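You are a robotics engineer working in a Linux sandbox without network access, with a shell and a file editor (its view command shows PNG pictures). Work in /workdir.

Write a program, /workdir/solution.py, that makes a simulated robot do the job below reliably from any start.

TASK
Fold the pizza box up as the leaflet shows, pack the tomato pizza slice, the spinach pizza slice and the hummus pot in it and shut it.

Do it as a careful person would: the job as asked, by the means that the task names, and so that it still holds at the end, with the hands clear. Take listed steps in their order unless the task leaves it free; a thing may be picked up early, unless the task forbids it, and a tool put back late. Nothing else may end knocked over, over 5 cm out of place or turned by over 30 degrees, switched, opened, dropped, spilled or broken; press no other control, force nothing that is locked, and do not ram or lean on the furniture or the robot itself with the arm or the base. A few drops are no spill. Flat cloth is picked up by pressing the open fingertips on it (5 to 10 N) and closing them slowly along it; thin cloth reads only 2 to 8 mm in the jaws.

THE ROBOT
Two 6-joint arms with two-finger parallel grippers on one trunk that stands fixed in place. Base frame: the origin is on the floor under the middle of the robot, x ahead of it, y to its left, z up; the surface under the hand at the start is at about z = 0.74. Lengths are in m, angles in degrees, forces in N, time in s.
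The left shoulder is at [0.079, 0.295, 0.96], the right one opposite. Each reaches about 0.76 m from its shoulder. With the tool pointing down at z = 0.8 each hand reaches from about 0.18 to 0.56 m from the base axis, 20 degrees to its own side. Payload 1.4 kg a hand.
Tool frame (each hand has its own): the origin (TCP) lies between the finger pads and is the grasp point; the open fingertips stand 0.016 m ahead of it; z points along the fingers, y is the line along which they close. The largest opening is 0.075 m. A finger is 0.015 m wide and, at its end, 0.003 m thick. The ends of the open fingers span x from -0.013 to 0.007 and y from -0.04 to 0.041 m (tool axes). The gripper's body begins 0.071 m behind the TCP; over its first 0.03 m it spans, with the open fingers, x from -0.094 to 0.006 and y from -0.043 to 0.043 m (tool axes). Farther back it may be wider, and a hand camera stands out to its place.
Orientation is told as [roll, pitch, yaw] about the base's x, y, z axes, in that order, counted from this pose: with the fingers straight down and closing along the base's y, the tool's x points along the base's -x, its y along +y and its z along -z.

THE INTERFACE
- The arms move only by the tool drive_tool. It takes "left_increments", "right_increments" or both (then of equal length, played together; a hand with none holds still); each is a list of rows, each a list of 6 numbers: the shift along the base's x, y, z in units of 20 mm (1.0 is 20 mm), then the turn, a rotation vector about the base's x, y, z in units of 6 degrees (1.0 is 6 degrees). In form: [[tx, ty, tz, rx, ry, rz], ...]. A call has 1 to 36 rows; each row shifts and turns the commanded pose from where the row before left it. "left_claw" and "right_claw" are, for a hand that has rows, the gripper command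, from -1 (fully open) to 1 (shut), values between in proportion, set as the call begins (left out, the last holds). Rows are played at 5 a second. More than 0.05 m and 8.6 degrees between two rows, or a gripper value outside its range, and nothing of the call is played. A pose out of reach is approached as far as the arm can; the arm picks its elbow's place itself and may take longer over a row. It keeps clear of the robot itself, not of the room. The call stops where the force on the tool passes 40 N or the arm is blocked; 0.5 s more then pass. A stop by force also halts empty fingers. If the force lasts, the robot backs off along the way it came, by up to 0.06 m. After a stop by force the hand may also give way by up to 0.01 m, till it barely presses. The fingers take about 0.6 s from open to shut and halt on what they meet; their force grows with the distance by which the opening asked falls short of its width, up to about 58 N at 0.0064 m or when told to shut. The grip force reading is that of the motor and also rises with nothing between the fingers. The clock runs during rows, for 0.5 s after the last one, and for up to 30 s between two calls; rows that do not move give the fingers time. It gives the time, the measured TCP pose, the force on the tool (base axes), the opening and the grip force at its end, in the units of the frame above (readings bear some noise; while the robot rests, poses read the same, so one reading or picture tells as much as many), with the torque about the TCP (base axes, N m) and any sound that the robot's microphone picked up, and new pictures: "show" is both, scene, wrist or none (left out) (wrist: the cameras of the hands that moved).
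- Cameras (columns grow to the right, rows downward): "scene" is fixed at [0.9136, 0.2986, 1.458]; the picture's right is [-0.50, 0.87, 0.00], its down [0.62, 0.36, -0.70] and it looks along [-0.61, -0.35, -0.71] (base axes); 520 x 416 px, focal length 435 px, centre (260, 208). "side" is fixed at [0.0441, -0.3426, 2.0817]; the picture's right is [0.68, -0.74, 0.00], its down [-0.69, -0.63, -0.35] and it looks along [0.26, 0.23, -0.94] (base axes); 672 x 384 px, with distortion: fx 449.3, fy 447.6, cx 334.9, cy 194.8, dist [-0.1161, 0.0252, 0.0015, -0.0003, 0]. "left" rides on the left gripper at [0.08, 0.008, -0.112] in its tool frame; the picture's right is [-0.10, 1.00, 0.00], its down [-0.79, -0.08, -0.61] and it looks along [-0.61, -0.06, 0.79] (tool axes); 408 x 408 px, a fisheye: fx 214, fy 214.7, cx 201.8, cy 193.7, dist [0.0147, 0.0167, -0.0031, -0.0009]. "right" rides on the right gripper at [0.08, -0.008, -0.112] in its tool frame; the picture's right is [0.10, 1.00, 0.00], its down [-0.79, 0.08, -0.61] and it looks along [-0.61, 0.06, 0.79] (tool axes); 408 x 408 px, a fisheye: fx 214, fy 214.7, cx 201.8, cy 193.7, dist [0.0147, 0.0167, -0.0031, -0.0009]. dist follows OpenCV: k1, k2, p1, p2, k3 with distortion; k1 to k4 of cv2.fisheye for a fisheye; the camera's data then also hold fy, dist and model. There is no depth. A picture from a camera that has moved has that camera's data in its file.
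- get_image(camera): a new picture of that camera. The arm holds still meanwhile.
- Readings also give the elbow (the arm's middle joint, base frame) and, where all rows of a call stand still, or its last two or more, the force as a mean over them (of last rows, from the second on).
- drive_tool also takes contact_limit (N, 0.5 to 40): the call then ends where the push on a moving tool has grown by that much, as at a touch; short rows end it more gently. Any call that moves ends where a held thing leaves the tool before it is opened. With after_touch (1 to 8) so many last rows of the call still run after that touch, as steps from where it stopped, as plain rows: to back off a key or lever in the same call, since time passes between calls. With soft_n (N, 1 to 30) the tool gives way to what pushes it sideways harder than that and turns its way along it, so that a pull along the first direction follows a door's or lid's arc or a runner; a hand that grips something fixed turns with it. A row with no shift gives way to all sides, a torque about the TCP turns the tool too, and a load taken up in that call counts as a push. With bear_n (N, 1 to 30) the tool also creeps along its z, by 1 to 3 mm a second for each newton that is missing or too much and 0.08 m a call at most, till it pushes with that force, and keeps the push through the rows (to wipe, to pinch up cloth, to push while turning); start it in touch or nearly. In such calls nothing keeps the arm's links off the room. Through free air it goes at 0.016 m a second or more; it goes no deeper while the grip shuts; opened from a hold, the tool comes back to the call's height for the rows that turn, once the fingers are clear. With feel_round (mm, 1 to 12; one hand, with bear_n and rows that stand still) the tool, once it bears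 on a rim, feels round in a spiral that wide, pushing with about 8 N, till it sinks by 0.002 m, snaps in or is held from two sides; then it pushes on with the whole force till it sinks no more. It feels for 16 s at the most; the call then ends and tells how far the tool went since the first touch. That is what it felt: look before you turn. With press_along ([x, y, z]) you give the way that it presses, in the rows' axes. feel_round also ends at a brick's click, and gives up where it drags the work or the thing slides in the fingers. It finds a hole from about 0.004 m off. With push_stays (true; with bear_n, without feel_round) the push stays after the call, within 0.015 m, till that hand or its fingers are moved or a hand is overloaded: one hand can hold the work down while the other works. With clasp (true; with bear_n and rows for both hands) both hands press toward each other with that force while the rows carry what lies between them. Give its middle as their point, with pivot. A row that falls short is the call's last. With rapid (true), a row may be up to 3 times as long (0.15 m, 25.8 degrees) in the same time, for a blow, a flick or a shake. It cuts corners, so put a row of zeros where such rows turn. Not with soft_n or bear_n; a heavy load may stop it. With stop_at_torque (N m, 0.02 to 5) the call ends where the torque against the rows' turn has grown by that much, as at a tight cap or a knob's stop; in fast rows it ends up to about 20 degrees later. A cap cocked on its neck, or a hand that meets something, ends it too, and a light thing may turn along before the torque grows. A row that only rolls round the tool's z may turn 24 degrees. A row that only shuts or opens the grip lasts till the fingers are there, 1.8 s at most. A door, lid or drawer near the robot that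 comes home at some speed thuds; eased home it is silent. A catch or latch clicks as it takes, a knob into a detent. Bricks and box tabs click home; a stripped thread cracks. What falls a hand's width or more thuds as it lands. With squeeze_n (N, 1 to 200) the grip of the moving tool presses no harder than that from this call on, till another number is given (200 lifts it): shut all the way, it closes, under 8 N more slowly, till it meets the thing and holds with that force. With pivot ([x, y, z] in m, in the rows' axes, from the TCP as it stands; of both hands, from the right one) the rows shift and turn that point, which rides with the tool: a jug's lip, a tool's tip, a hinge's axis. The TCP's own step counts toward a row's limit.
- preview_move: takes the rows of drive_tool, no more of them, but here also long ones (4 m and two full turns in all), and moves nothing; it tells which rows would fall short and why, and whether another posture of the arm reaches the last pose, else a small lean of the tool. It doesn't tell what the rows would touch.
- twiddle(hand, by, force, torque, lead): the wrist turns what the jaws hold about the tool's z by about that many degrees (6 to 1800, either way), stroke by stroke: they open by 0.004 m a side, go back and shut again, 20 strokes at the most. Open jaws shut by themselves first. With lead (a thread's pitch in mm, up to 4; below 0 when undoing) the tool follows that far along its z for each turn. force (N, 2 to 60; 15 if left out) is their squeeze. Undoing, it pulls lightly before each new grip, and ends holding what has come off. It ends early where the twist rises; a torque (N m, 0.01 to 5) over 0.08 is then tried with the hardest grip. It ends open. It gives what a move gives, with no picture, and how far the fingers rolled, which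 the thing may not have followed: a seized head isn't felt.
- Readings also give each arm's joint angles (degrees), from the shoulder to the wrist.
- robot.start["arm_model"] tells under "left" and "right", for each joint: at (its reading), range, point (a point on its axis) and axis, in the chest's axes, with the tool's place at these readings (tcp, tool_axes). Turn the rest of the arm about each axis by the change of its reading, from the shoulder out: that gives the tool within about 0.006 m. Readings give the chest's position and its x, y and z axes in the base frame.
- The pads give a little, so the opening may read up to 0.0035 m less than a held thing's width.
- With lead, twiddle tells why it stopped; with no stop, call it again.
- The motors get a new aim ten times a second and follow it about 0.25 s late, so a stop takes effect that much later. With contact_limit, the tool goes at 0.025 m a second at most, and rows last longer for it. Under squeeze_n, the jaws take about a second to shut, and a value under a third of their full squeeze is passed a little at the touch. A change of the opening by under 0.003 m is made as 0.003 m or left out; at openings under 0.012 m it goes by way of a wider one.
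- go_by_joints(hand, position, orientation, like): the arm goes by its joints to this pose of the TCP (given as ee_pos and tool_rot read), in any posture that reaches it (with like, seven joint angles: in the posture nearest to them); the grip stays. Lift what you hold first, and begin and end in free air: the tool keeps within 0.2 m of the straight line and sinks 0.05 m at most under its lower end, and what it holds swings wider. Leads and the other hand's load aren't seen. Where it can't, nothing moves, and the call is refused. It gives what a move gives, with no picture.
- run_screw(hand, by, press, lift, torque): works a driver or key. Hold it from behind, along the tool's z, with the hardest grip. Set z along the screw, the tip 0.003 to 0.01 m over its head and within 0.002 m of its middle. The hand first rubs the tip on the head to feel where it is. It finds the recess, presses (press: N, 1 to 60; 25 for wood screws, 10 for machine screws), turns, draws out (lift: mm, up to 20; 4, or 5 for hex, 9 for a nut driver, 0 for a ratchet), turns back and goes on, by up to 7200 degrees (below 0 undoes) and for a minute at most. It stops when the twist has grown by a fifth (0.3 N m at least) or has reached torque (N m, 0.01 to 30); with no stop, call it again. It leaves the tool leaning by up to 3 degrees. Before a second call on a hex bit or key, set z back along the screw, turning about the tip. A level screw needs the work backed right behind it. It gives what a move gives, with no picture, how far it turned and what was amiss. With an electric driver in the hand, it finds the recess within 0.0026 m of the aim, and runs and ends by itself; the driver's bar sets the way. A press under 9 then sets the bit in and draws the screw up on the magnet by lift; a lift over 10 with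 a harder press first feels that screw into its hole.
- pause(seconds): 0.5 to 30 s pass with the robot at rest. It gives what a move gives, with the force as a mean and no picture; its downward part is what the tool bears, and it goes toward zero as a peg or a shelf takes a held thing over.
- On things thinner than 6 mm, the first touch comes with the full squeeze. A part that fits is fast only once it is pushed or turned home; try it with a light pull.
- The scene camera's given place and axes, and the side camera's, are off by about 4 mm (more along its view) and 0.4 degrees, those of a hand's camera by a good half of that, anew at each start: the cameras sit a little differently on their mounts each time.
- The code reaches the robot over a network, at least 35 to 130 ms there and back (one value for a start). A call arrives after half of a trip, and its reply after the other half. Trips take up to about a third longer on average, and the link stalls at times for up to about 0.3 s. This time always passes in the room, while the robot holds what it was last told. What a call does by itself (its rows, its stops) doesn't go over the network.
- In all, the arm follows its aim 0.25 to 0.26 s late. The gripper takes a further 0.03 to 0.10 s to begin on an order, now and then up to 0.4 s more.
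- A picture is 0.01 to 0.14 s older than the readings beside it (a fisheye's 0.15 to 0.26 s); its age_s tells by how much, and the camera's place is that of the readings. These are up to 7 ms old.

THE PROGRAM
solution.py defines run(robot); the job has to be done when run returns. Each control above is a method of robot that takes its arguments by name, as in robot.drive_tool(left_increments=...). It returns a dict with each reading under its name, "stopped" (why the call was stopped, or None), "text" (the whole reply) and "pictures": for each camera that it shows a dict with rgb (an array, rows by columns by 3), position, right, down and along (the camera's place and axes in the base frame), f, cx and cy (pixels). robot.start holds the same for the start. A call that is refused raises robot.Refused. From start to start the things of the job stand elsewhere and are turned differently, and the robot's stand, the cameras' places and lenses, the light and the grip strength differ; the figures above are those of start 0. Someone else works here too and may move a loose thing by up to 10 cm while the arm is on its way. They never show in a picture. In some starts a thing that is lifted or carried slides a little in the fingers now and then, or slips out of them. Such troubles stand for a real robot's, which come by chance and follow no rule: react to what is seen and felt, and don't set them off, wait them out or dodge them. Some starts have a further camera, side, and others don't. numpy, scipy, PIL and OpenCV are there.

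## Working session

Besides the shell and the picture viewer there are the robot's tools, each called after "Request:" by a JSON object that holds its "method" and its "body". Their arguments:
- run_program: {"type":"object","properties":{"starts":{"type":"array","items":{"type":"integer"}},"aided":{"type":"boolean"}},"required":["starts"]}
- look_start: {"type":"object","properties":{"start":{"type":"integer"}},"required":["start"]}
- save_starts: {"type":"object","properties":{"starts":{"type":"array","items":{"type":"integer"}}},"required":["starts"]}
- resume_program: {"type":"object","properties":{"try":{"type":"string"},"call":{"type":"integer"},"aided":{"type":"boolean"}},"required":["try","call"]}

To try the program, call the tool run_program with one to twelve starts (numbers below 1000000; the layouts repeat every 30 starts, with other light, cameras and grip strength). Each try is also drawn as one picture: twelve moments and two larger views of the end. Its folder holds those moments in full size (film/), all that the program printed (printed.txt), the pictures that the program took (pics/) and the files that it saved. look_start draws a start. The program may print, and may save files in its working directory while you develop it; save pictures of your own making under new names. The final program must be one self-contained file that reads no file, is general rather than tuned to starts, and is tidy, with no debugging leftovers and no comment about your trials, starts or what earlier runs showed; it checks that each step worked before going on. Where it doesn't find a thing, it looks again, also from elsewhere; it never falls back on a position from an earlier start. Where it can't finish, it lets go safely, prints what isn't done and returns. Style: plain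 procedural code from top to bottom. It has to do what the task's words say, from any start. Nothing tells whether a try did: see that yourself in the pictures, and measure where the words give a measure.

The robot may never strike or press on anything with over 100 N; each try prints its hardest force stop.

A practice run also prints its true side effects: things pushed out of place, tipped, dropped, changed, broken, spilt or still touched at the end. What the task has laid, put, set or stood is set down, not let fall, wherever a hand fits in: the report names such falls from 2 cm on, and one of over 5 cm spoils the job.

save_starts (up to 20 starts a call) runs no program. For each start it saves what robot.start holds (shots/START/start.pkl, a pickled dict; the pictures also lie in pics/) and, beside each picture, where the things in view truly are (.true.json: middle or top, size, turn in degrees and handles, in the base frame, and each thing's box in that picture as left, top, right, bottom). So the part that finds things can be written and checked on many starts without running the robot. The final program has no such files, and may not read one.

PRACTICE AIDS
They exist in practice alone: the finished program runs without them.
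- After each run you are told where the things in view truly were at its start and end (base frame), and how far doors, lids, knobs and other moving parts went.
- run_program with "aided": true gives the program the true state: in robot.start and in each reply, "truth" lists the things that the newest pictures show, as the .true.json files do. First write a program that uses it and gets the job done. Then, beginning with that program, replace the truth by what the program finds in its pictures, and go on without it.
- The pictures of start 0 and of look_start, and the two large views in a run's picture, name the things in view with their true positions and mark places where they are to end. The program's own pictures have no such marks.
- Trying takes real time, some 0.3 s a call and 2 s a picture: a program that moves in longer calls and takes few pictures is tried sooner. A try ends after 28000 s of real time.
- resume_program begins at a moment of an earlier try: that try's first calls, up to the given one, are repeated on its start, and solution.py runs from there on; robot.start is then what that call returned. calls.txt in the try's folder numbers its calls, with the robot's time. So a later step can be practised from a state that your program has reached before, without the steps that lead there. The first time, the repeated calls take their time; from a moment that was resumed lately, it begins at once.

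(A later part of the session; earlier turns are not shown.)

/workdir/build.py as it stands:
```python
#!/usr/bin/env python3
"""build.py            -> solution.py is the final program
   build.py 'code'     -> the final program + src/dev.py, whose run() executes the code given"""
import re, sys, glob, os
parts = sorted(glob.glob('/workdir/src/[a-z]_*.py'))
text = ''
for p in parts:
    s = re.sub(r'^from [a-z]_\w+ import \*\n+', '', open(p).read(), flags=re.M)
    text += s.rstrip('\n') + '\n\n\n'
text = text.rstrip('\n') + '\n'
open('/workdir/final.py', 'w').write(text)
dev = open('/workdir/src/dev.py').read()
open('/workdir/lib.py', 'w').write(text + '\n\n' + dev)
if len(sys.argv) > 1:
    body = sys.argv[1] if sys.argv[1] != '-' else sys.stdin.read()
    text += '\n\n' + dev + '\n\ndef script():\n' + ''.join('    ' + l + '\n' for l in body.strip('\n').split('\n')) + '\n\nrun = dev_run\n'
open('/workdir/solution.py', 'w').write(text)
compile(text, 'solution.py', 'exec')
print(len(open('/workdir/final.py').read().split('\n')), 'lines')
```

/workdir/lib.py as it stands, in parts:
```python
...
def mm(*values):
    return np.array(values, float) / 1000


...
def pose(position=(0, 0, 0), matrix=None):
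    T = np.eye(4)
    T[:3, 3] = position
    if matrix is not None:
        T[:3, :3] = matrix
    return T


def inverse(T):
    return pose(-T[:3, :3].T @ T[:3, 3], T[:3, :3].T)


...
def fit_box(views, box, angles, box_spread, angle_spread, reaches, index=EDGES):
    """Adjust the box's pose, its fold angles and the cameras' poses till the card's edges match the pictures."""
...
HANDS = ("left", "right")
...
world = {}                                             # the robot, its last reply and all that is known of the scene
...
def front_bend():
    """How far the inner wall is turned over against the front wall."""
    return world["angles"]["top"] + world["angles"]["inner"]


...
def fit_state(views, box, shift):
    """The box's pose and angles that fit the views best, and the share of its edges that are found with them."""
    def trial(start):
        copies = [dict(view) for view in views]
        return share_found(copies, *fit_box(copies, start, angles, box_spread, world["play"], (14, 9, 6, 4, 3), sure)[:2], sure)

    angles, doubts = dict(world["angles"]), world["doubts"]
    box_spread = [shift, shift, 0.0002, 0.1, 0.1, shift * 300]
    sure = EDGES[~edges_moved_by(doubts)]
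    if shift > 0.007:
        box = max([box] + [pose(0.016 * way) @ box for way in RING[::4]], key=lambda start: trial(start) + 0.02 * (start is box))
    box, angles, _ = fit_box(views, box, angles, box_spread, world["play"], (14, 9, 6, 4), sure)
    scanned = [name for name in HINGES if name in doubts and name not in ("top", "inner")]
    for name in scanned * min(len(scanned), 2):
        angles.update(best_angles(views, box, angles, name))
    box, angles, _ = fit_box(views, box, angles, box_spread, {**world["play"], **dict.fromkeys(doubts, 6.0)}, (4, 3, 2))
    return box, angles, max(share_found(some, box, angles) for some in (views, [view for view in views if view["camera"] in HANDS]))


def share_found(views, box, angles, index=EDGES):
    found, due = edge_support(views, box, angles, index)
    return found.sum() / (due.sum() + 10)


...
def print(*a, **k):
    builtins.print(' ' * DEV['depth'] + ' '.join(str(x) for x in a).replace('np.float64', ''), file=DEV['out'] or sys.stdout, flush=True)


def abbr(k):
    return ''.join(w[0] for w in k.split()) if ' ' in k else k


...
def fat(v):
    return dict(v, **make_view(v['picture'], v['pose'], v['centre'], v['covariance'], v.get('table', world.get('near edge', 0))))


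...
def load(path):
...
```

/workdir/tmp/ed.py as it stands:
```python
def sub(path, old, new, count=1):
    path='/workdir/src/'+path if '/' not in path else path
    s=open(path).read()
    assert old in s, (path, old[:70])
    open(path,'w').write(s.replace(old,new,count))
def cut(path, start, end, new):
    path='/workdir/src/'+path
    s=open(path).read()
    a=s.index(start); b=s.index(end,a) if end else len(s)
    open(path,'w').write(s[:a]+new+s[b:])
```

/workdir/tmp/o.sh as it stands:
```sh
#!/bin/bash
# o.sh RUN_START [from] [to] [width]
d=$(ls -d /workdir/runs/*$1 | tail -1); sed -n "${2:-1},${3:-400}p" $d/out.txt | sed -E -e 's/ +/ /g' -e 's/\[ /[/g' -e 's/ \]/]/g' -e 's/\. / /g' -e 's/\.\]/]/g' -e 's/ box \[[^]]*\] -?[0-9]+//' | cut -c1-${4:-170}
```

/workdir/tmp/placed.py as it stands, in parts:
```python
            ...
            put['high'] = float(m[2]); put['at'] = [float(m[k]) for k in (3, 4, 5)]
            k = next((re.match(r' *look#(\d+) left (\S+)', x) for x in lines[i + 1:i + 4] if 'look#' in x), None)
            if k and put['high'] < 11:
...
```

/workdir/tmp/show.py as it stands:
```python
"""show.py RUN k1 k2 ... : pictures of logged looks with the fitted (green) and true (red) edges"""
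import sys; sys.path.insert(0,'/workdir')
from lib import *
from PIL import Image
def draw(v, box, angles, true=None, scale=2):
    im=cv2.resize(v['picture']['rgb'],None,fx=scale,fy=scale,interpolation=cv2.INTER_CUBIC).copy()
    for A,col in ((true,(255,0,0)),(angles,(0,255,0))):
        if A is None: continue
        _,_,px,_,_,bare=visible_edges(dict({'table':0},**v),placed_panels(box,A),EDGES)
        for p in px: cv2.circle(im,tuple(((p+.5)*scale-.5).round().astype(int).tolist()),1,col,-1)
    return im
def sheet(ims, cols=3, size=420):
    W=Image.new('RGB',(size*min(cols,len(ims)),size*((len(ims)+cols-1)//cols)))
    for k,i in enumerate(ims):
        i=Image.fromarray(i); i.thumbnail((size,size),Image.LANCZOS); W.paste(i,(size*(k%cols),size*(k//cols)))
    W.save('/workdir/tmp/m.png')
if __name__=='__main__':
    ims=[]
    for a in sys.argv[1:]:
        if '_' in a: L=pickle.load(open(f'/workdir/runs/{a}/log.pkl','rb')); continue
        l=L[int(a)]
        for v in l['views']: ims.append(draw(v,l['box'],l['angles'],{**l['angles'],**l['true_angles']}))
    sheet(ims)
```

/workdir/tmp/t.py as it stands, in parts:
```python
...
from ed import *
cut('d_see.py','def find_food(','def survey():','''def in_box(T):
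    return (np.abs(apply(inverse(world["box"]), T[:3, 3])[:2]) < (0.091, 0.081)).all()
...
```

```bash
cd /workdir; cat > tmp/big.py <<'EOF'
import sys; sys.path.insert(0,'/workdir'); sys.path.insert(0,'/workdir/tmp')
from show import *
ims=[]
for a in sys.argv[1:]:
    if '_' in a: L=pickle.load(open(f'/workdir/runs/{a}/log.pkl','rb')); continue
    l=L[int(a)]
    ims.append(draw(l['views'][0],l['box'],l['angles'],None,3)[60:1000,100:1224])
    builtins.print({abbr(k):(round(v),l['true_angles'].get(k)) for k,v in l['angles'].items()})
sheet(ims,2,760)
EOF
python3 tmp/big.py 117_start5 63 117_start17 $(grep -A3 "set .* l at" runs/117_start17/out.txt | grep -o "look#[0-9]*" | sed -n 2p | cut -c6-); sed -n '/^def edge_samples/,/^def panel_bounds/p;/^def edges_from/,/^def pixel_slopes/p' src/b_track.py
```

```text
{'front': (90, 89.4), 'top': (82, 93.9), 'inner': (97, 85.2), 'back': (45, 38.6), 'lid': (-5, -0.3), 'flap': (45, 44.0), 'fs': (90, 89.7), 'ffe': (90, 89.6), 'fbe': (90, 85.6), 'fw': (82, 82.6), 'ns': (90, 89.7), 'nfe': (90, 89.6), 'nbe': (87, 85.6), 'nw': (87, 85.8)}
{'front': (89, 89.4), 'top': (82, 94.2), 'inner': (97, 84.9), 'back': (38, 39.7), 'lid': (1, -0.1), 'flap': (45, 43.7), 'fs': (90, 89.7), 'ffe': (90, 89.6), 'fbe': (85, 85.8), 'fw': (94, 91.7), 'ns': (90, 89.7), 'nfe': (90, 89.6), 'nbe': (87, 85.8), 'nw': (87, 87.1)}
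def edge_samples(step=0.005):
    """Points along the blank's cut edges and creases: panel, panel beyond (-1: none), place, direction, outward."""
    rows, names = [], list(PANELS)
    for number, name in enumerate(names):
        outline = PANELS[name][3]
        for a, b in zip(outline, np.roll(outline, -1, 0)):
            length, along = np.linalg.norm(b - a), unit(b - a)
            out = np.array([along[1], -along[0]])
            count = int(length / step) if length > 0.008 else 0
            for point in a + (b - a) * (np.arange(count)[:, None] + 0.5) / max(count, 1):
                beyond = [k for k, other in enumerate(names) if inside(PANELS[other][3], point + out * 0.0005)]
                if not beyond or PANELS[names[beyond[0]]][0] == name:
                    rows.append([number, beyond[0] if beyond else -1, *point, MID, *along, 0, *out, 0])
    rows = np.array(rows)
    return rows[:, 0].astype(int), rows[:, 1].astype(int), rows[:, 2:5], rows[:, 5:8], rows[:, 8:11]


def panel_bounds():
def edges_from(eye, panels, index):
    """The edge points in sight of an eye: numbers, places, directions, the way off the panel, which border on the table."""
    own, beyond = EDGE_PANEL[index], EDGE_BEYOND[index]
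    crease = (beyond >= 0)[:, None]
    R, R2 = panels[own, :3, :3], panels[beyond, :3, :3]
    point, along, out, onward = (np.einsum("nij,nj->ni", M, v[index]) for M, v in
                                 ((R, EDGE_POINT), (R, EDGE_ALONG), (R, EDGE_OUT), (R2, EDGE_OUT)))
    point += panels[own, :3, 3]
    sight = eye - point
    face, face2 = R[:, :, 2] * np.sign(dot(sight, R[:, :, 2])), R2[:, :, 2] * np.sign(dot(sight, R2[:, :, 2]))
    aside = np.cross(along, sight)
    aside *= np.sign(dot(aside, out)) / (np.sqrt(dot(aside, aside)) + 1e-12)
    both_faces = crease & (dot(aside, onward) > 0)
    near, far = (np.isinf(panel_hits(panels, eye, point + aside * d)).all(0) for d in (0.0025, 0.006))
    bare = near & far & ~both_faces[:, 0]
    cut = np.where(dot(sight, out) < 0, face, -face * bare[:, None])
    point += MID * np.where(both_faces, (face + face2) / np.maximum(1 + dot(face, face2), 1), np.where(crease, aside, cut))
    hits = panel_hits(panels, eye, point)
    hits[own, np.arange(len(own))] = hits[np.where(beyond < 0, own, beyond), np.arange(len(own))] = np.inf
    seen = (hits.min(0) > 1 - 0.002 / np.sqrt(dot(sight, sight))[:, 0]) & ((near == far) | both_faces[:, 0])
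    return [a[seen] for a in (index, point, along, aside, bare)]


def visible_edges(view, panels, index):
    """The edge points within a picture: numbers, places, pixels, normals, weights, and which border on the table."""
    picture = view["picture"]
    eye = view["pose"][:3, 3]
    index, point, along, aside, bare = edges_from(eye, panels, index)
    behind = eye + (point - eye) * ((eye[2] - panels[0, 2, 3]) / np.maximum(eye[2] - point[:, 2], 0.001))[:, None]
    bare &= behind[:, 0] > view["table"] + 0.004
    local = apply(inverse(view["pose"]), np.stack([point, point + along * 0.001, point + aside * 0.001]))
    pixel, ahead, beside = project(picture, local)
    tangent = ahead - pixel
    length = np.sqrt(dot(tangent, tangent)) + 1e-9
    normal = tangent[:, ::-1] * [1, -1] / length
    normal *= np.where(dot(normal, beside - pixel) < 0, -1, 1)
    seen = (pixel > 4).all(1) & (pixel < np.array(picture["rgb"].shape[1::-1]) - 5).all(1) & (local[0, :, 2] > 0.01)
    return [a[seen] for a in (index, point, pixel, normal, np.minimum(1.0, length[:, 0] * 1.5), bare)]


def make_view(picture, camera, centre, covariance, table):
    """A picture with its camera's pose and how unsure that is, where the table begins, and maps of what it shows."""
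    rgb = picture["rgb"].astype(np.float32)
    soft = cv2.GaussianBlur(rgb, (0, 0), 1.2) + 3
    low, high = np.percentile(soft[..., 2], [80, 97])
    white = np.median(soft[(soft[..., 2] >= low) & (soft[..., 2] <= high)], 0)
    shade = np.log(soft / white)
    brown = shade[..., 0] - shade[..., 2]
    dark = (shade[..., 0] < -2.2) | (shade[..., 0] < -0.85) & (brown < 0.05 - 0.3 * shade[..., 0])
    dark = cv2.morphologyEx(dark.astype(np.uint8), cv2.MORPH_OPEN, np.ones((3, 3), np.uint8))
    _, labels, blots, _ = cv2.connectedComponentsWithStats(dark)
    dark *= blots[labels, cv2.CC_STAT_AREA] > 250
    return {"picture": picture, "pose": camera, "given": camera, "centre": centre, "covariance": covariance, "table": table, "shade": shade, "brown": brown,
            "light": np.log(cv2.GaussianBlur(0.4 * rgb[..., 1] + 0.6 * rgb[..., 2], (0, 0), 0.6) + 20),
            "free": 1 - cv2.dilate(dark, np.ones((3, 3), np.uint8)).astype(np.float32)}


def edge_strength(view, pixel, normal, bare, reach):
    """How much of an edge there is at each half pixel across the edge points, and where that can be told."""
    steps = np.arange(-reach - 2, reach + 2.01, 0.5)
    line = pixel[:, None] + steps[None, :, None] * normal[:, None]
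    along = 1.5 * normal[:, None, ::-1] * [1, -1]
    light = sum(sample(view["light"], line + k * along) for k in (-1, 0, 1)) / 3
    free = sample(view["free"], line) > 0.9
    free = free[:, :-8] & free[:, 8:] & free[:, 4:-4]
    step = light[:, 6:-2] - light[:, 2:-6]
    furrow = np.minimum(light[:, :-8], light[:, 8:]) - light[:, 4:-4]
    return np.where(bare[:, None], step / 0.16, np.maximum(np.abs(step), 2 * furrow) / 0.09) * free, free, steps[4:-4]


def edge_support(views, box, angles, index=EDGES, reach=1.0):
    """For each of these edge points, summed over the views: the weight with which it is found, and is to be seen."""
    found, due = np.zeros((2, len(EDGES)))
    panels = placed_panels(box, angles)
    for view in views:
        seen, _, pixel, normal, weight, bare = visible_edges(view, panels, index)
        if len(seen):
            strength, free, _ = edge_strength(view, pixel, normal, bare, reach)
            weight = weight * free.all(1) * np.where(bare, 1.0, 0.6)
            found[seen] += weight * np.clip(strength.max(1) * 1.5 - 0.5, 0, 1)
            due[seen] += weight
    return found, due


def match_edges(view, panels, index, reach):
    """Look for the card's edge across each visible edge point."""
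    index, point, pixel, normal, weight, bare = visible_edges(view, panels, index)
    keep = bare | (reach < 7)
    index, point, pixel, normal, weight, bare = (a[keep] for a in (index, point, pixel, normal, weight, bare))
    if len(index) == 0:
        return index, point, pixel, normal, weight
    strength, _, steps = edge_strength(view, pixel, normal, bare, reach)
    peak = (strength[:, 1:-1] >= np.maximum(strength[:, :-2], strength[:, 2:])) & (strength[:, :-2] * strength[:, 2:] > 0)
    j = 1 + np.argmax(peak * np.minimum(strength, 2.5)[:, 1:-1] * np.exp(-0.6 * (steps[1:-1] / reach) ** 2), 1)
    i = np.arange(len(j))
    a, b, c = strength[i, j - 1], strength[i, j], strength[i, j + 1]
    shift = steps[j] + 0.5 * np.clip(0.5 * (a - c) / (a - 2 * b + c - 1e-9), -1, 1)
    good = peak[i, j - 1] & (b > 0.6)
    local = np.einsum("nji,nj->ni", panels[EDGE_PANEL[index], :3, :3], point - panels[EDGE_PANEL[index], :3, 3])
    return [a[good] for a in (index, local, pixel + shift[:, None] * normal, normal, weight * np.where(bare, 1.0, 0.4))]


def pixel_slopes(picture, back, point, normal):
```

View /workdir/tmp/m.png

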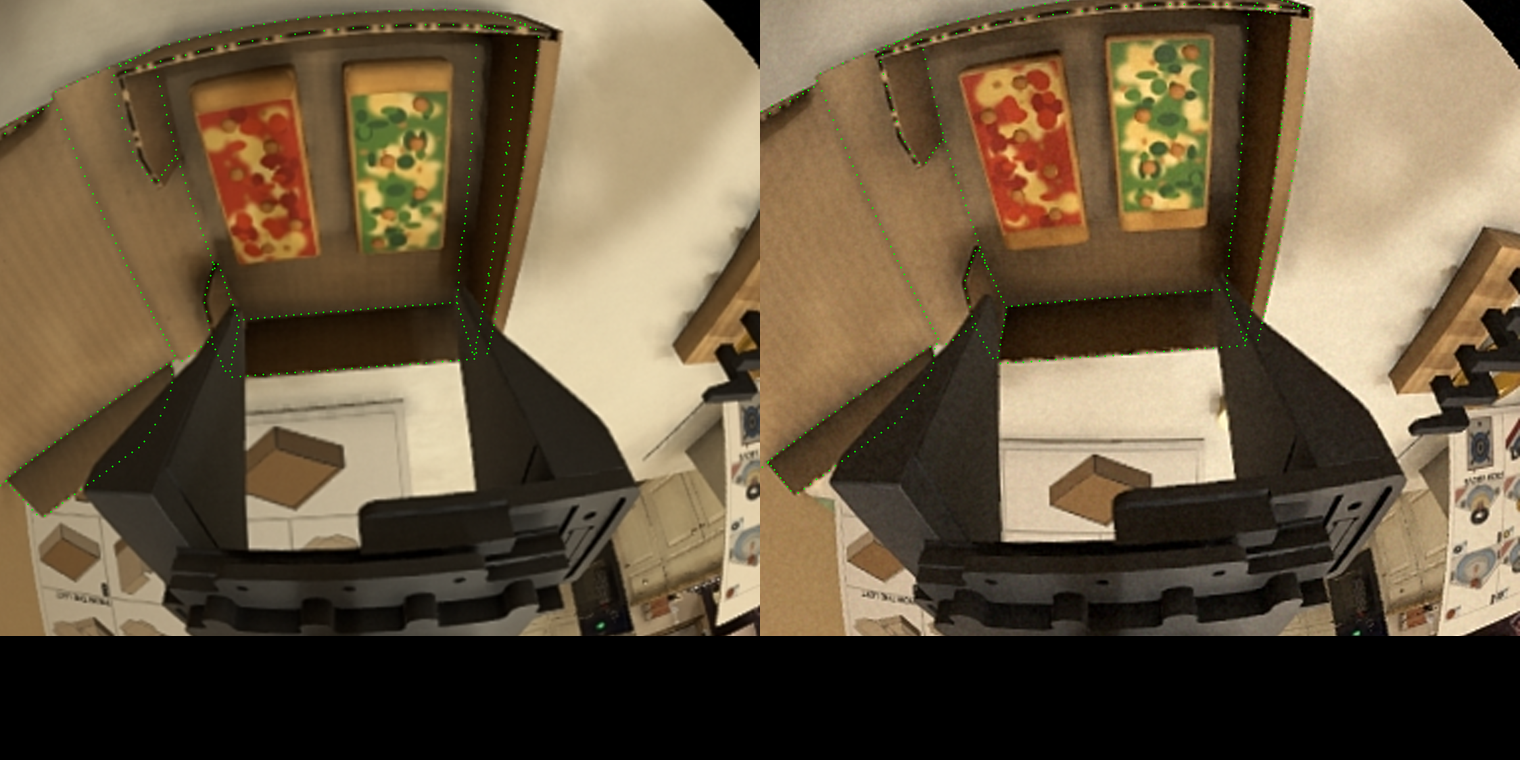

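```bash
cd /workdir; cat > tmp/ms.py <<'EOF'
import sys; sys.path.insert(0,'/workdir'); sys.path.insert(0,'/workdir/tmp')
from lib import *
import lib, glob, re
P = builtins.print
def alt(views, box, angles, d, reaches, loose):
    copies = [dict(v, pose=pose(box[:3,:3] @ mm(*d)) @ v['pose']) if v['camera'] in HANDS else dict(v) for v in views]
    b, a, _ = fit_box(copies, box, angles, [0.002,0.002,0.0002,0.1,0.1,0.6], {**world['play'], **loose}, reaches)
    return copies, b, a, share_found(copies, b, a)
for d in sys.argv[1:]:
    L = pickle.load(open(f'/workdir/runs/{d}/log.pkl','rb'))
    txt = open(f'/workdir/runs/{d}/out.txt').read()
    ks = [int(k) for k in re.findall(r'look#(\d+)', txt[txt.index('> pack_next'):txt.index('> shut_lid') if '> shut_lid' in txt else None])][:12]
    for k in ks[1::2]:
        l = L[k]; p = l['prior']
        world.update(box=p['box'],angles=dict(p['angles']),doubts={},play=dict(p['play']),cameras=p['cameras'])
        views = [fat(v) for v in l['views']]
        s = share_found(views, l['box'], l['angles'])
        out = f"{d} {k} {','.join(v['camera'] for v in views)} {s:.2f} back {l['angles']['back'] - l['true_angles']['back']:.0f} |"
        for dd, reaches in (((0,7,0),(14,9,6,4,3,2)), ((0,-7,0),(14,9,6,4,3,2)), ((0,7,0),(9,6,4,2)), ((0,-7,0),(9,6,4,2)), ((0,-7,0),(6,4,2))):
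            t = time.time()
            c, b, a, s2 = alt(views, l['box'], l['angles'], dd, reaches, {'back': 4, 'lid': 4})
            mv = ((inverse(b) @ c[0]['pose'])[:3,3] - (inverse(l['box']) @ views[0]['pose'])[:3,3]) * 1000
            out += f" {s2:.2f} b{a['back'] - l['true_angles']['back']:.0f} {mv.round(0)}" if abs(s2 - s) > 0.015 else ' same'
            out += ' |'
        P(out, f'{time.time()-t:.2f}s')
EOF
python3 tmp/ms.py 117_start5 117_start12 117_start17 117_start21 117_start11 | cut -c1-200
```

```text
117_start5 59 right,scene,side 0.90 back -1 | 0.85 b-1 [ 1.  3. -0.] | same | 0.86 b-0 [1. 3. 0.] | same | same | 0.07s
117_start5 61 left 0.76 back 2 | same | 0.88 b0 [-1. -6. -4.] | same | 0.88 b0 [-1. -6. -4.] | 0.88 b0 [-1. -6. -4.] | 0.02s
117_start5 63 left 0.80 back 6 | same | 0.88 b2 [-2. -7. -5.] | same | 0.88 b2 [-2. -7. -5.] | 0.88 b2 [-2. -7. -5.] | 0.02s
117_start5 65 left 0.83 back 8 | same | 0.88 b4 [-2. -6. -6.] | same | 0.88 b4 [-2. -6. -6.] | 0.87 b4 [-2. -6. -6.] | 0.02s
117_start5 67 left 0.78 back 8 | 0.82 b9 [ 2.  2. -1.] | 0.87 b3 [ 1. -5. -7.] | 0.82 b9 [ 2.  2. -2.] | 0.87 b4 [ 0. -5. -7.] | 0.86 b4 [ 0. -5. -7.] | 0.02s
117_start5 69 left 0.75 back 6 | 0.79 b7 [ 3.  0. -0.] | 0.84 b3 [ 2. -5. -7.] | 0.77 b6 [ 2.  0. -0.] | 0.72 b4 [ 2. -5. -3.] | 0.71 b4 [ 2. -5. -3.] | 0.02s
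117_start12 55 right,scene,side 0.84 back -0 | 0.80 b-0 [1. 2. 1.] | same | 0.80 b-0 [1. 2. 0.] | same | same | 0.07s
117_start12 57 left 0.79 back 3 | same | same | same | 0.80 b2 [-0. -6. -3.] | 0.80 b2 [-1. -6. -3.] | 0.02s
117_start12 59 left 0.83 back 7 | same | same | same | same | same | 0.02s
117_start12 61 left 0.81 back 8 | same | same | same | 0.84 b4 [-1. -6. -5.] | 0.84 b4 [-1. -6. -5.] | 0.02s
117_start12 63 left 0.81 back 8 | same | 0.85 b4 [-1. -5. -6.] | same | 0.85 b5 [-1. -6. -5.] | 0.84 b5 [-1. -6. -5.] | 0.02s
117_start12 65 left 0.82 back 8 | same | same | same | same | same | 0.02s
117_start17 54 left 0.90 back -1 | 0.80 b2 [2. 7. 4.] | same | 0.81 b1 [2. 7. 4.] | same | 0.62 b-2 [-0. -3.  1.] | 0.02s
117_start17 56 left 0.89 back -1 | 0.79 b2 [1. 7. 3.] | same | 0.79 b2 [1. 7. 3.] | same | 0.65 b-2 [-0. -5.  0.] | 0.02s
117_start17 58 left 0.90 back -1 | 0.74 b3 [1. 7. 3.] | same | 0.74 b3 [1. 7. 3.] | same | 0.63 b-1 [ 0. -4.  1.] | 0.02s
117_start17 60 left 0.90 back -1 | 0.75 b3 [1. 7. 3.] | same | 0.76 b3 [1. 6. 3.] | same | 0.64 b-1 [ 0. -4.  1.] | 0.03s
117_start21 58 right,scene,side 0.89 back -1 | 0.85 b-1 [ 0.  3. -0.] | same | 0.85 b-1 [ 0.  3. -0.] | same | same | 0.07s
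117_start21 60 left 0.77 back 1 | same | same | same | 0.84 b1 [-1. -6. -3.] | 0.84 b1 [-1. -6. -3.] | 0.02s
117_start21 62 left 0.79 back 7 | same | 0.87 b3 [-0. -5. -4.] | same | 0.86 b4 [-1. -6. -5.] | 0.86 b4 [-1. -6. -5.] | 0.02s
117_start21 64 left 0.81 back 8 | same | 0.85 b4 [-2. -6. -6.] | same | 0.84 b5 [-1. -6. -5.] | 0.84 b5 [-1. -7. -4.] | 0.02s
117_start21 66 left 0.81 back 9 | same | 0.85 b5 [-2. -6. -5.] | same | 0.83 b5 [-1. -6. -4.] | same | 0.02s
117_start11 55 right,scene,side 0.89 back -1 | 0.85 b-1 [1. 2. 0.] | same | 0.85 b-1 [1. 1. 0.] | same | same | 0.07s
117_start11 57 left 0.89 back -0 | 0.77 b3 [2. 7. 5.] | same | 0.77 b2 [1. 7. 5.] | same | 0.84 b-0 [ 0. -2.  0.] | 0.03s
117_start11 59 left 0.84 back 3 | same | same | same | 0.89 b1 [-2. -7. -6.] | 0.89 b1 [-2. -7. -6.] | 0.03s
117_start11 61 left 0.82 back 6 | same | same | same | 0.88 b2 [-2. -6. -7.] | 0.85 b3 [-2. -6. -5.] | 0.02s
117_start11 63 left,scene,side 0.85 back 1 | 0.81 b2 [0. 7. 4.] | same | 0.81 b2 [1. 7. 4.] | same | 0.75 b-3 [-2. -7. -1.] | 0.08s
117_start11 65 left 0.59 back -1 | same | 0.57 b-1 [-0. -7. -1.] | same | same | 0.56 b-2 [-0. -7. -1.] | 0.03s
```

```bash
cd /workdir; python3 - <<'EOF'
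import sys; sys.path.insert(0,'/workdir/tmp')
from ed import *
sub('d_see.py', '''    box, angles, _ = fit_box(views, box, angles, box_spread, {**world["play"], **dict.fromkeys(doubts, 6.0)}, (4, 3, 2))
''', '''    play = {**world["play"], **dict.fromkeys(doubts, 6.0)}
    box, angles, _ = fit_box(views, box, angles, box_spread, play, (4, 3, 2))
    for step in (mm(0, -7, -3), mm(0, 7, 3))[:2 * (front_bend() > 150)]:     # one edge of the rolled wall's top may be taken for the other
        others = [dict(view, pose=pose(box[:3, :3] @ step * (view["camera"] in HANDS)) @ view["pose"]) for view in views]
        other = fit_box(others, box, angles, box_spread, play, (9, 6, 4, 2))[:2]
        if share_found(others, *other) > share_found(views, box, angles) + 0.005:
            views[:], (box, angles) = others, other
''')
EOF
./build.py - < tmp/all.txt
cat > tmp/ms2.py <<'EOF'
import sys; sys.path.insert(0,'/workdir'); sys.path.insert(0,'/workdir/tmp')
from lib import *
import lib, glob, re
P = builtins.print
n = 0
for d in sorted(sum((glob.glob('/workdir/runs/' + p) for p in sys.argv[1:]), [])):
    L = pickle.load(open(f'{d}/log.pkl','rb'))
    out = []
    for k, l in enumerate(L[:90]):
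        p = l['prior']
        if p['angles']['top'] + p['angles']['inner'] < 150 or 'pose' not in l['views'][0]: continue
        world.update(box=p['box'],angles=dict(p['angles']),doubts=dict(p['doubts']),play=dict(p['play']),cameras=p['cameras'])
        if p['doubts'] or l['kw']: continue
        views = [fat(v) for v in l['given'][:len(l['views'])]]
        old = [fat(v) for v in l['views']]
        b, a, s = lib.fit_state(views, world['box'], 0.002)
        mv = ((inverse(b) @ views[0]['pose'])[:3,3] - (inverse(l['box']) @ old[0]['pose'])[:3,3]) * 1000
        n += 1
        if np.linalg.norm(mv) > 2:
            out.append(f"{k}{views[0]['camera'][0]}{len(views)} {share_found(old, l['box'], l['angles']):.2f}>{share_found(views, b, a):.2f} v{mv[1]:.0f} b{l['angles']['back'] - l['true_angles']['back']:.0f}>{a['back'] - l['true_angles']['back']:.0f}")
    P(d.split('/')[-1], '; '.join(out))
P(n)
EOF
python3 tmp/ms2.py '117_start*' | cut -c1-420
```

```text
2405 lines
117_start10 37r1 0.84>0.88 v-4 b0>0; 38r1 0.84>0.87 v-4 b0>0; 39r1 0.76>0.89 v-4 b0>0; 42r1 0.77>0.86 v-2 b0>0; 46l1 0.73>0.79 v-5 b0>0; 62l1 0.68>0.78 v-3 b1>-1; 63l1 0.79>0.87 v-7 b2>1
117_start11 31r1 0.85>0.92 v-2 b-0>-0; 32r1 0.87>0.91 v-5 b-0>-0; 59l1 0.84>0.89 v-7 b3>1; 60l1 0.73>0.84 v-8 b4>2; 61l1 0.82>0.86 v-7 b6>4; 62l3 0.82>0.50 v18 b6>11; 63l3 0.85>0.65 v18 b1>8; 64l3 0.83>0.79 v7 b-1>4; 66l3 0.66>0.64 v12 b-2>-2; 68l3 0.70>0.63 v6 b-3>-4; 71l3 0.71>0.67 v-2 b-3>-3; 72l3 0.70>0.66 v4 b-3>-3; 73l3 0.65>0.66 v1 b-3>-3
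117_start12 33r1 0.88>0.91 v-4 b-0>-0; 34r1 0.87>0.92 v-4 b-0>-0; 36r1 0.84>0.92 v-5 b0>0; 40l1 0.70>0.80 v-7 b-0>-0; 51l1 0.83>0.88 v-9 b-0>-0; 54r1 0.80>0.89 v-3 b5>1; 56l1 0.81>0.84 v-2 b2>1; 57l1 0.79>0.81 v-7 b3>2; 58l1 0.79>0.83 v-8 b6>3; 60l1 0.79>0.79 v-8 b7>6; 61l1 0.81>0.83 v-7 b8>6; 62l1 0.79>0.85 v-3 b7>6; 63l1 0.81>0.84 v-6 b8>6; 64l1 0.77>0.82 v-3 b7>5
117_start13 86l1 0.35>0.62 v-2 b-1>2
117_start14 33r1 0.87>0.91 v-4 b-0>-0; 34r1 0.85>0.92 v-4 b-0>-0; 40l1 0.71>0.82 v-6 b0>0; 56l1 0.77>0.87 v-2 b0>-0; 57l1 0.79>0.89 v-6 b1>0
117_start15 35r1 0.82>0.88 v-4 b-0>-0; 36r1 0.84>0.92 v-5 b-0>-0; 38r1 0.81>0.88 v-3 b0>0; 42l1 0.74>0.88 v-8 b-0>-0
117_start17 
117_start21 59l1 0.75>0.83 v-4 b0>0; 60l1 0.77>0.84 v-7 b1>1; 61l1 0.81>0.91 v-8 b5>2; 62l1 0.79>0.86 v-7 b7>5; 63l1 0.73>0.78 v-3 b7>6; 64l1 0.81>0.84 v-7 b8>6; 65l1 0.77>0.86 v-4 b8>7; 66l1 0.81>0.83 v-7 b9>7; 67r1 0.77>0.84 v-3 b12>12
117_start4 66l1 0.66>0.80 v-4 b1>0
117_start5 60l1 0.78>0.84 v-2 b0>-0; 61l1 0.76>0.88 v-7 b2>1; 62l1 0.81>0.87 v-8 b5>2; 63l1 0.80>0.88 v-7 b6>4; 65l1 0.83>0.87 v-6 b8>6; 66l1 0.79>0.83 v-2 b8>6; 67l1 0.78>0.87 v-4 b8>5; 68l1 0.76>0.84 v-3 b7>5; 69l1 0.75>0.79 v1 b6>6; 70l1 0.70>0.81 v-6 b9>9; 71l1 0.57>0.71 v-7 b10>12; 72l1 0.58>0.66 v-8 b12>12; 73l1 0.67>0.75 v-8 b15>17; 74l3 0.87>0.86 v8 b7>11; 76l1 0.57>0.71 v-5 b10>11; 77l1 0.79>0.83 v-4 b13>11;
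117_start8 39r1 0.83>0.91 v-2 b-0>-0; 40r1 0.84>0.90 v-3 b-0>-0; 41r1 0.76>0.85 v-3 b0>0; 47l1 0.70>0.83 v-5 b-0>-0; 63l1 0.75>0.85 v-2 b0>-0; 64l1 0.81>0.87 v-6 b2>1; 65l1 0.79>0.87 v-8 b5>2; 66l1 0.83>0.85 v-7 b7>5; 67l1 0.75>0.85 v-4 b7>6; 68l1 0.82>0.87 v-6 b9>6; 69r1 0.70>0.83 v-3 b10>7
117_start9 36r1 0.82>0.92 v-4 b-0>-0; 37r1 0.86>0.90 v-5 b-0>-0; 38r1 0.79>0.87 v-3 b-0>-0; 42r1 0.75>0.83 v-2 b-0>-0; 45l1 0.74>0.84 v-6 b-0>-0; 56l1 0.86>0.89 v-8 b-0>-0; 59r1 0.70>0.85 v-3 b3>1; 61l1 0.79>0.86 v-2 b1>1; 62l1 0.82>0.90 v-7 b3>1; 63l1 0.79>0.90 v-8 b3>2; 64l1 0.82>0.89 v-7 b4>3; 65r1 0.80>0.89 v-0 b5>2
317
```

```bash
cd /workdir; cat src/h_shut.py; tmp/o.sh 117_start12 1 2000 190 | sed -n '/> shut_lid/,$p' | head -70
```

```text
from g_pack import *


# ---------------------------------------------------------------- shutting the lid

def lid_point(back, lid, out):
    """Where (v, z) a point of the lid's outer face is, so many mm from its crease."""
    return np.array([-81.5, 1.3]) + 49.3 * ray(180 - back) + out * ray(180 - back - lid) + 1.3 * ray(270 - back - lid)


def flap_point(lid, flap, out):
    """The same for the flap's outer face, with the back wall up."""
    return np.array([-81.5, 50.6]) + 153.4 * ray(90 - lid) + out * ray(90 - lid - flap) + 1.3 * ray(180 - lid - flap)


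def on_lid(v, z, lean, jaws=WIDEST):
    """The right hand with its forward fingertip at a place over the box's middle."""
    return spot((0, v, z), facing(0, lean), (0, jaws / 2 + 2, 16))


def before_box(v, z, lean):
    return spot((0, v, z), facing(0, -lean, 8), (0, -2, 16))


def lower_lid():
    """With the left hand against the front wall, push the back wall up from behind and the lid over."""
    back, lid = world["angles"]["back"], world["angles"]["lid"]
    approach("left", before_box(115, 60, 33), jaws=0, squeeze_n=200)
    look("left")
    move("left", before_box(92, 38, 33), before_box(84, 38, 33), step=0.006)
    end = lid_point(back, lid, 153.4)
    way = [(-214, 131, 33, 0, 0.3, 0.3), (-166, 164, 38, 0, 0.4, 0.2), (-122, 181, 40, 0, 0.5, 0.1)]
    way = [(*end - (5, 36), 26, 0, 0, 0)] + [row for row in way if row[0] > end[0] + 5]
    if back + lid > 62:
        way = [(*lid_point(back, lid, 110) - (25, 0), 42, 0, 0, 0)]
    way += [(*lid_point(70, lid + 5, 70), 42, 0, 0.8, -0.5), (*lid_point(72, lid + 5, 70), 45, WIDEST, 1, 0)]
    way += [(*lid_point(90, angle, 70), lean, WIDEST, *2.3 * ray(-angle - 14))
            for angle, lean in ((14, 46), (30, 46), (45, 44), (56, 42)) if angle > min(lid + 8, 50)]
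    way += [(*lid_point(90, angle, 71), 100 - angle, WIDEST, 0.8, -2) for angle in (58, 60)]
    behind = min(way[0][0] - 19, end[0] - 40 * cosd(back + lid + world["angles"]["flap"]) - 22)
    approach("right", on_lid(behind - 4, 205, 15, 0), 225, jaws=0, squeeze_n=200)
    look("right")
    move("right", on_lid(behind, way[0][1] + 30, way[0][2] - 6, 0), on_lid(*way[0][:4]))
    for name, angle in (("back", 60), ("lid", 40)):
        expect(name, angle, 30)
    for rows in stretches(way, 6):
        brace("left", (0, -0.3 - 0.5 * rows[-1, 4], 0))
        follow("right", [on_lid(*row[:4]) for row in rows], np.c_[np.zeros(6), rows[:, 4:]], (0, rows[-1, 3] / 2, 16), jaws=rows[-1, 3])
        peek("right", f"{rows[-1].round()}", (0, rows[-1, 3] / 2 + 2, 16))
    stay("left", 3)
    move("left", before_box(110, 40, 33), before_box(135, 80, 35), before_box(125, 112, 35), step=0.01)
    track(back=90, lid=63)
    look("left", shift=0.008)


def tuck():
    """Bend the flap in and lead it behind the front wall with the left hand, while the right one holds against that."""
    def lid():
        return world["angles"]["back"] + world["angles"]["lid"] - 90

    def on_top(angle):
        return about(apply(held, mm(0, -WIDEST / 2, 16)), world["box"][:3, 0] * (first - angle)) @ held

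    def work(way):
        """Rows of the lid's and the flap's angle and the right hand's downward push."""
        for rows in stretches(way, 3):
            pushes = [135 / lever * ramp(flap, rest - 3, rest + 55) * ray(-a - flap) for a, flap, _ in rows]
            places = [before_box(*flap_point(a, flap, lever), 35) for a, flap, _ in rows]
            extra[0] = np.clip(steer("left", places, np.c_[np.zeros(3), pushes], (0, -2, 16), extra[0] * [1, 1, 0.6], 0.35), -2, 2)
            against = (0, -pushes[-1][0] - extra[0, 1] - 0.5, -rows[-1, 2])
            extra[1] = np.clip(steer("right", [on_top(a) for a in rows[:, 0]], [against] * 3, finger, extra[1] * [1, 0.7, 0.7], 0.35), -2, 2)
            peek("left", f"{rows[-1].round()} want {flap_point(*rows[-1, :2], lever)}", (0, -2, 16))
            peek("right", "   ", finger)

    finger, lever, extra = (0, WIDEST / 2 + 2, 16), 32, np.zeros((2, 3))
    held, first, rest = true_pose("right"), lid(), min(world["angles"]["flap"], 80)
    move("left", before_box(*flap_point(first, rest - 12, lever), 35), step=0.008)
    settle("left", before_box(*flap_point(first, rest - 10, lever), 35))
    work([(first, flap, 1.2) for flap in np.linspace(rest - 10, 108, 8)])
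    track(back=88, lid=first + 6)
    expect("flap", 98, 25)
    look("left", shift=0.004)
    lever = np.clip(np.linalg.norm(where("left", (0, -2, 16))[1:] - flap_point(lid(), 0, 0)), 22, 38)
    print("lever", lever, world["angles"]["back"], world["angles"]["lid"], world["angles"]["flap"])
    last = 90 - np.degrees(np.arcsin((lever + 1) / 153.4))
    work([(lid(), world["angles"]["flap"], 2)] + [(a, 107, 3.5) for a in np.linspace(lid(), last, 5)] + [(last, 105, 5), (last, 95, 5)])
    for share in (0.5, 0):
        lean_on("left", share * world["left"]["push"])
        lean_on("right", wrench(true_pose("right"), finger, (0, share * 3, -5)))
        peek("left", "ease", (0, -2, 16))
    move("left", before_box(105, 80, 35), before_box(125, 112, 35), step=0.01)
    peek("right", "left off", finger)
    for angle, press in ((85, 5), (90, 6)):
        follow("right", [on_top(angle)] * 4, (0, 0.5, -press), finger)
        peek("right", f"press {press}", finger)
    stay("right", 4)
    move("right", pose(mm(0, -8, 4) @ world["box"][:3, :3].T) @ true_pose("right"), lifted(true_pose("right"), 150), step=0.01)
    for name in ("back", "lid", "flap"):
        expect(name, 90, 15)


def is_shut():
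    return world["angles"]["back"] > 80 and world["angles"]["back"] + world["angles"]["lid"] > 176


def shut_lid():
    if not is_shut():
        place_box("shut")
        lower_lid()
        tuck()
        park("right")
        move("left", spot((-40, 110, 150), facing(0, -15, 10)), jaws=WIDEST)
        look("left", "right", *world["cameras"], shift=0.01)
    return is_shut()
> shut_lid 
 > lower_lid 
 look#66 left 0.89 corr [-0 -1 2] err [-6 -3] 0.5 OFF {nbe: 92/85, back: 42/37, lid: -7/-1}
 look#67 right 0.93 corr [2 1 1] err [-7 -5] -0.6 OFF {nbe: 91/85}
 [-214 131 33 0 0 0] r at [-0.2 -214.1 130.9] F [-0 0.3 0.3] w 0.0/38 {back: 46}
 [-166 164 38 0 0 0] r at [0.5 -165.5 164.9] F [0 0.4 0.2] w 0.0/38 {back: 61, lid: 2}
 [-122 181 40 0 0 0] r at [0.5 -122.5 179.8] F [-0 0.5 0.1] w 0.0/38 {back: 74}
 [-127 112 42 0 1 -0] r at [-0.3 -126.3 112.2] F [0 0.8 -0.5] w 0.0/38 {nbe: 88, back: 66}
 [-123 113 45 75 1 0] r at [0.5 -121.7 112.9] F [-0 1 0] w 75.0/0 {back: 69, fbe: 88}
 [-66 119 46 75 2 -1] r at [-1.2 -66.5 115.5] F [-0 2 -1.1] w 74.9/0 {nbe: 90, back: 90, lid: 12}
 [-48 112 46 75 2 -2] r at [0.1 -50.4 107.9] F [0 1.7 -1.6] w 75.0/0 {lid: 27}
 [-33 101 44 75 1 -2] r at [0.3 -35.3 98.2] F [0 1.2 -2] w 75.0/0 {lid: 43}
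 [-24 91 42 75 1 -2] r at [0.4 -26.6 88.5] F [0 0.8 -2.2] w 75.0/0 {lid: 56}
 [-22 89 42 75 1 -2] r at [0.5 -24.9 85.8] F [0 0.8 -2] w 75.0/0 {lid: 58}
 [-21 87 40 75 1 -2] r at [0.8 -23.7 85.1] F [0 0.8 -2] w 75.0/0 {lid: 61}
 look#68 left 0.87 corr [-1 1 -1] err [-8 -1] 1.0 
 > tuck 
 [61 46 1] want [83.8 116.4] l at [-2.9 89.7 110] F [0 -0.3 0.1] w 0.0/38 {flap: 55}
 r at [0.1 -27.8 84.6] F [0 -0 -1.2] w 75.0/0 
 [61 56 1] want [81.9 111] l at [-2.4 86.5 105.4] F [0 -0.8 -0.2] w 0.0/39 {flap: 63}
 r at [0.2 -27.5 85.2] F [0 0.6 -1.3] w 75.0/0 
 [61 67 1] want [79 106] l at [-2.8 82.6 100.1] F [0 -1.4 -0.5] w 0.0/38 {flap: 72}
 r at [0.1 -27.4 84.8] F [0 1.2 -1.3] w 74.9/0 
 [61 77 1] want [75.2 101.6] l at [-2.6 78.1 96.5] F [0 -2.1 -0.6] w 0.0/39 {flap: 81}
 r at [0.4 -27.2 85.9] F [0 1.9 -1.4] w 74.9/0 
 [61 87 1] want [70.7 98] l at [-2.4 71.7 93.9] F [0 -2.7 -0.5] w 0.0/39 {lid: 59, flap: 92}
 r at [0.2 -27.3 85.5] F [0.1 2.6 -1.4] w 74.9/0 
 [61 98 1] want [65.7 95.2] l at [-2.6 66 91.6] F [0 -3.3 -0.2] w 0.0/39 {flap: 101}
 r at [0.2 -27.1 85.5] F [0.1 3.2 -1.5] w 74.9/0 
 [61 108 1] want [60.2 93.4] l at [-2.6 59.2 90.7] F [0.1 -3.3 0.5] w 0.0/38 {flap: 112}
 r at [0.1 -26.9 85.8] F [0.1 3.1 -1.5] w 74.9/0 
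 look#69 left 0.91 corr [-1 1 -1] err [-9 3] 1.3 OFF {lid: 62/58}
 lever 38.0 86.52401498585002 62.31193173278602 107.88598356978382
 [59 107 4] want [60.3 93.5] l at [-1.2 58.3 90] F [-0 -1.7 0.9] w 0.0/38 
 r at [0.9 -32.8 86.3] F [0 1.3 -3.5] w 75.0/0 
 [63 107 4] want [63 83.2] l at [-1.9 61.9 81.7] F [0 -1.5 0.6] w 0.0/38 {lid: 63, flap: 106}
 r at [0.8 -31.2 84] F [0 1.3 -3.7] w 75.0/0 
 [67 107 4] want [65 72.7] l at [-2.3 65 70.6] F [0.1 -1.3 0.4] w 0.0/38 {back: 88, lid: 68, flap: 103}
 r at [1 -29.4 79.6] F [0.1 1.8 -4] w 75.0/0 
 [71 107 4] want [66.2 62.2] l at [-2.3 67.4 57.7] F [0.2 -1.3 0.6] w 0.0/39 {lid: 72}
 r at [0.9 -26.6 73.6] F [0.1 1.9 -4] w 75.0/0 
 [75 107 4] want [66.7 51.6] l at [-1.6 67.6 50.3] F [0.2 -1.6 0.6] w 0.0/39 {back: 90}
 r at [1.6 -24.2 71.9] F [0.1 2.3 -4.5] w 75.0/0 
 [75 105 5] want [68 51.6] l at [-1 67.9 51.1] F [0.3 -1.5 0.4] w 0.0/39 
 r at [0.9 -23.4 70.7] F [0.1 2.3 -6.1] w 75.0/0 
 [75 95 5] want [74.6 52.4] l at [-1.2 70.1 51.6] F [0.2 -0.1 0.6] w 0.0/39 
 r at [0.9 -22.8 71.2] F [0.2 1.9 -6.2] w 75.0/0 
 ease l at [-1.6 69.1 51.2] F [0.1 -0.1 0.3] w 0.0/39 
 ease l at [-2.3 68.6 51.3] F [0 0 0] w 0.0/39 
 (box [379 -18] 6) left off r at [1.8 -25.5 69.8] F [0 0 -5] w 75.0/0 {back: 86, lid: 78, flap: 58}
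 press 5 r at [1.1 -21.4 58.1] F [-0 0.5 -5] w 75.0/0 {back: 90, lid: 85, flap: 46}
 press 6 r at [1.1 -21.2 57.2] F [-0 0.5 -6] w 74.9/0 {flap: 41}
 look#70 left,right,scene,side 0.92 corr [3 -5 2] [2 1 -0] err [-5 -0] 0.4 {nbe: 87, back: 52, lid: 50, flap: 52} 
saved 11_shut_lid at call 830 t 1520.6
> shut_lid 
 > lower_lid 
 look#71 left 0.93 corr [-0 1 1] err [-5 -3] 0.8 
 look#72 right 0.92 corr [-2 -2 0] err [-7 -1] 0.3 
 [-59 106 42 0 1 -0] r at [-2.5 -63.1 110.4] F [0 0.8 -0.5] w 0.0/35 {nbe: 89, back: 62, lid: 61}
 [-56 105 45 75 1 0] r at [0.5 -52.3 111.2] F [0 1 0] w 75.0/0 {back: 71, lid: 58}
 [-24 91 42 75 1 -2] r at [2.1 -25 104.9] F [0 0.8 -2.2] w 74.5/0 {back: 90, fbe: 90}
 [-22 89 42 75 1 -2] r at [2.7 -24.3 104.7] F [0 0.8 -2] w 74.5/0 
 [-21 87 40 75 1 -2] r at [2.6 -21.6 102.9] F [0 0.8 -2] w 74.7/0 
 look#73 left 0.89 corr [-2 1 -1] err [-9 0] 0.1 
 > tuck 
 [57 51 1] want [77.7 125.9] l at [-2.4 77.7 121.7] F [0 0.1 0] w 0.0/37 {back: 87, lid: 53, flap: 62}
 r at [6.4 -26 103] F [-0 -0.1 -1.4] w 75.0/0 
 [57 61 1] want [75.8 121] l at [-1.6 76.4 117.3] F [0 0 -0.2] w 0.0/37 
 r at [5.4 -24.4 102.4] F [-0 0.1 -1.4] w 74.9/0 
 (box [380 -15] 7) [57 70 1] want [73.2 116.4] l at [-2.4 72.9 113.6] F [0.1 -0.2 -0.5] w 0.0/36 
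```

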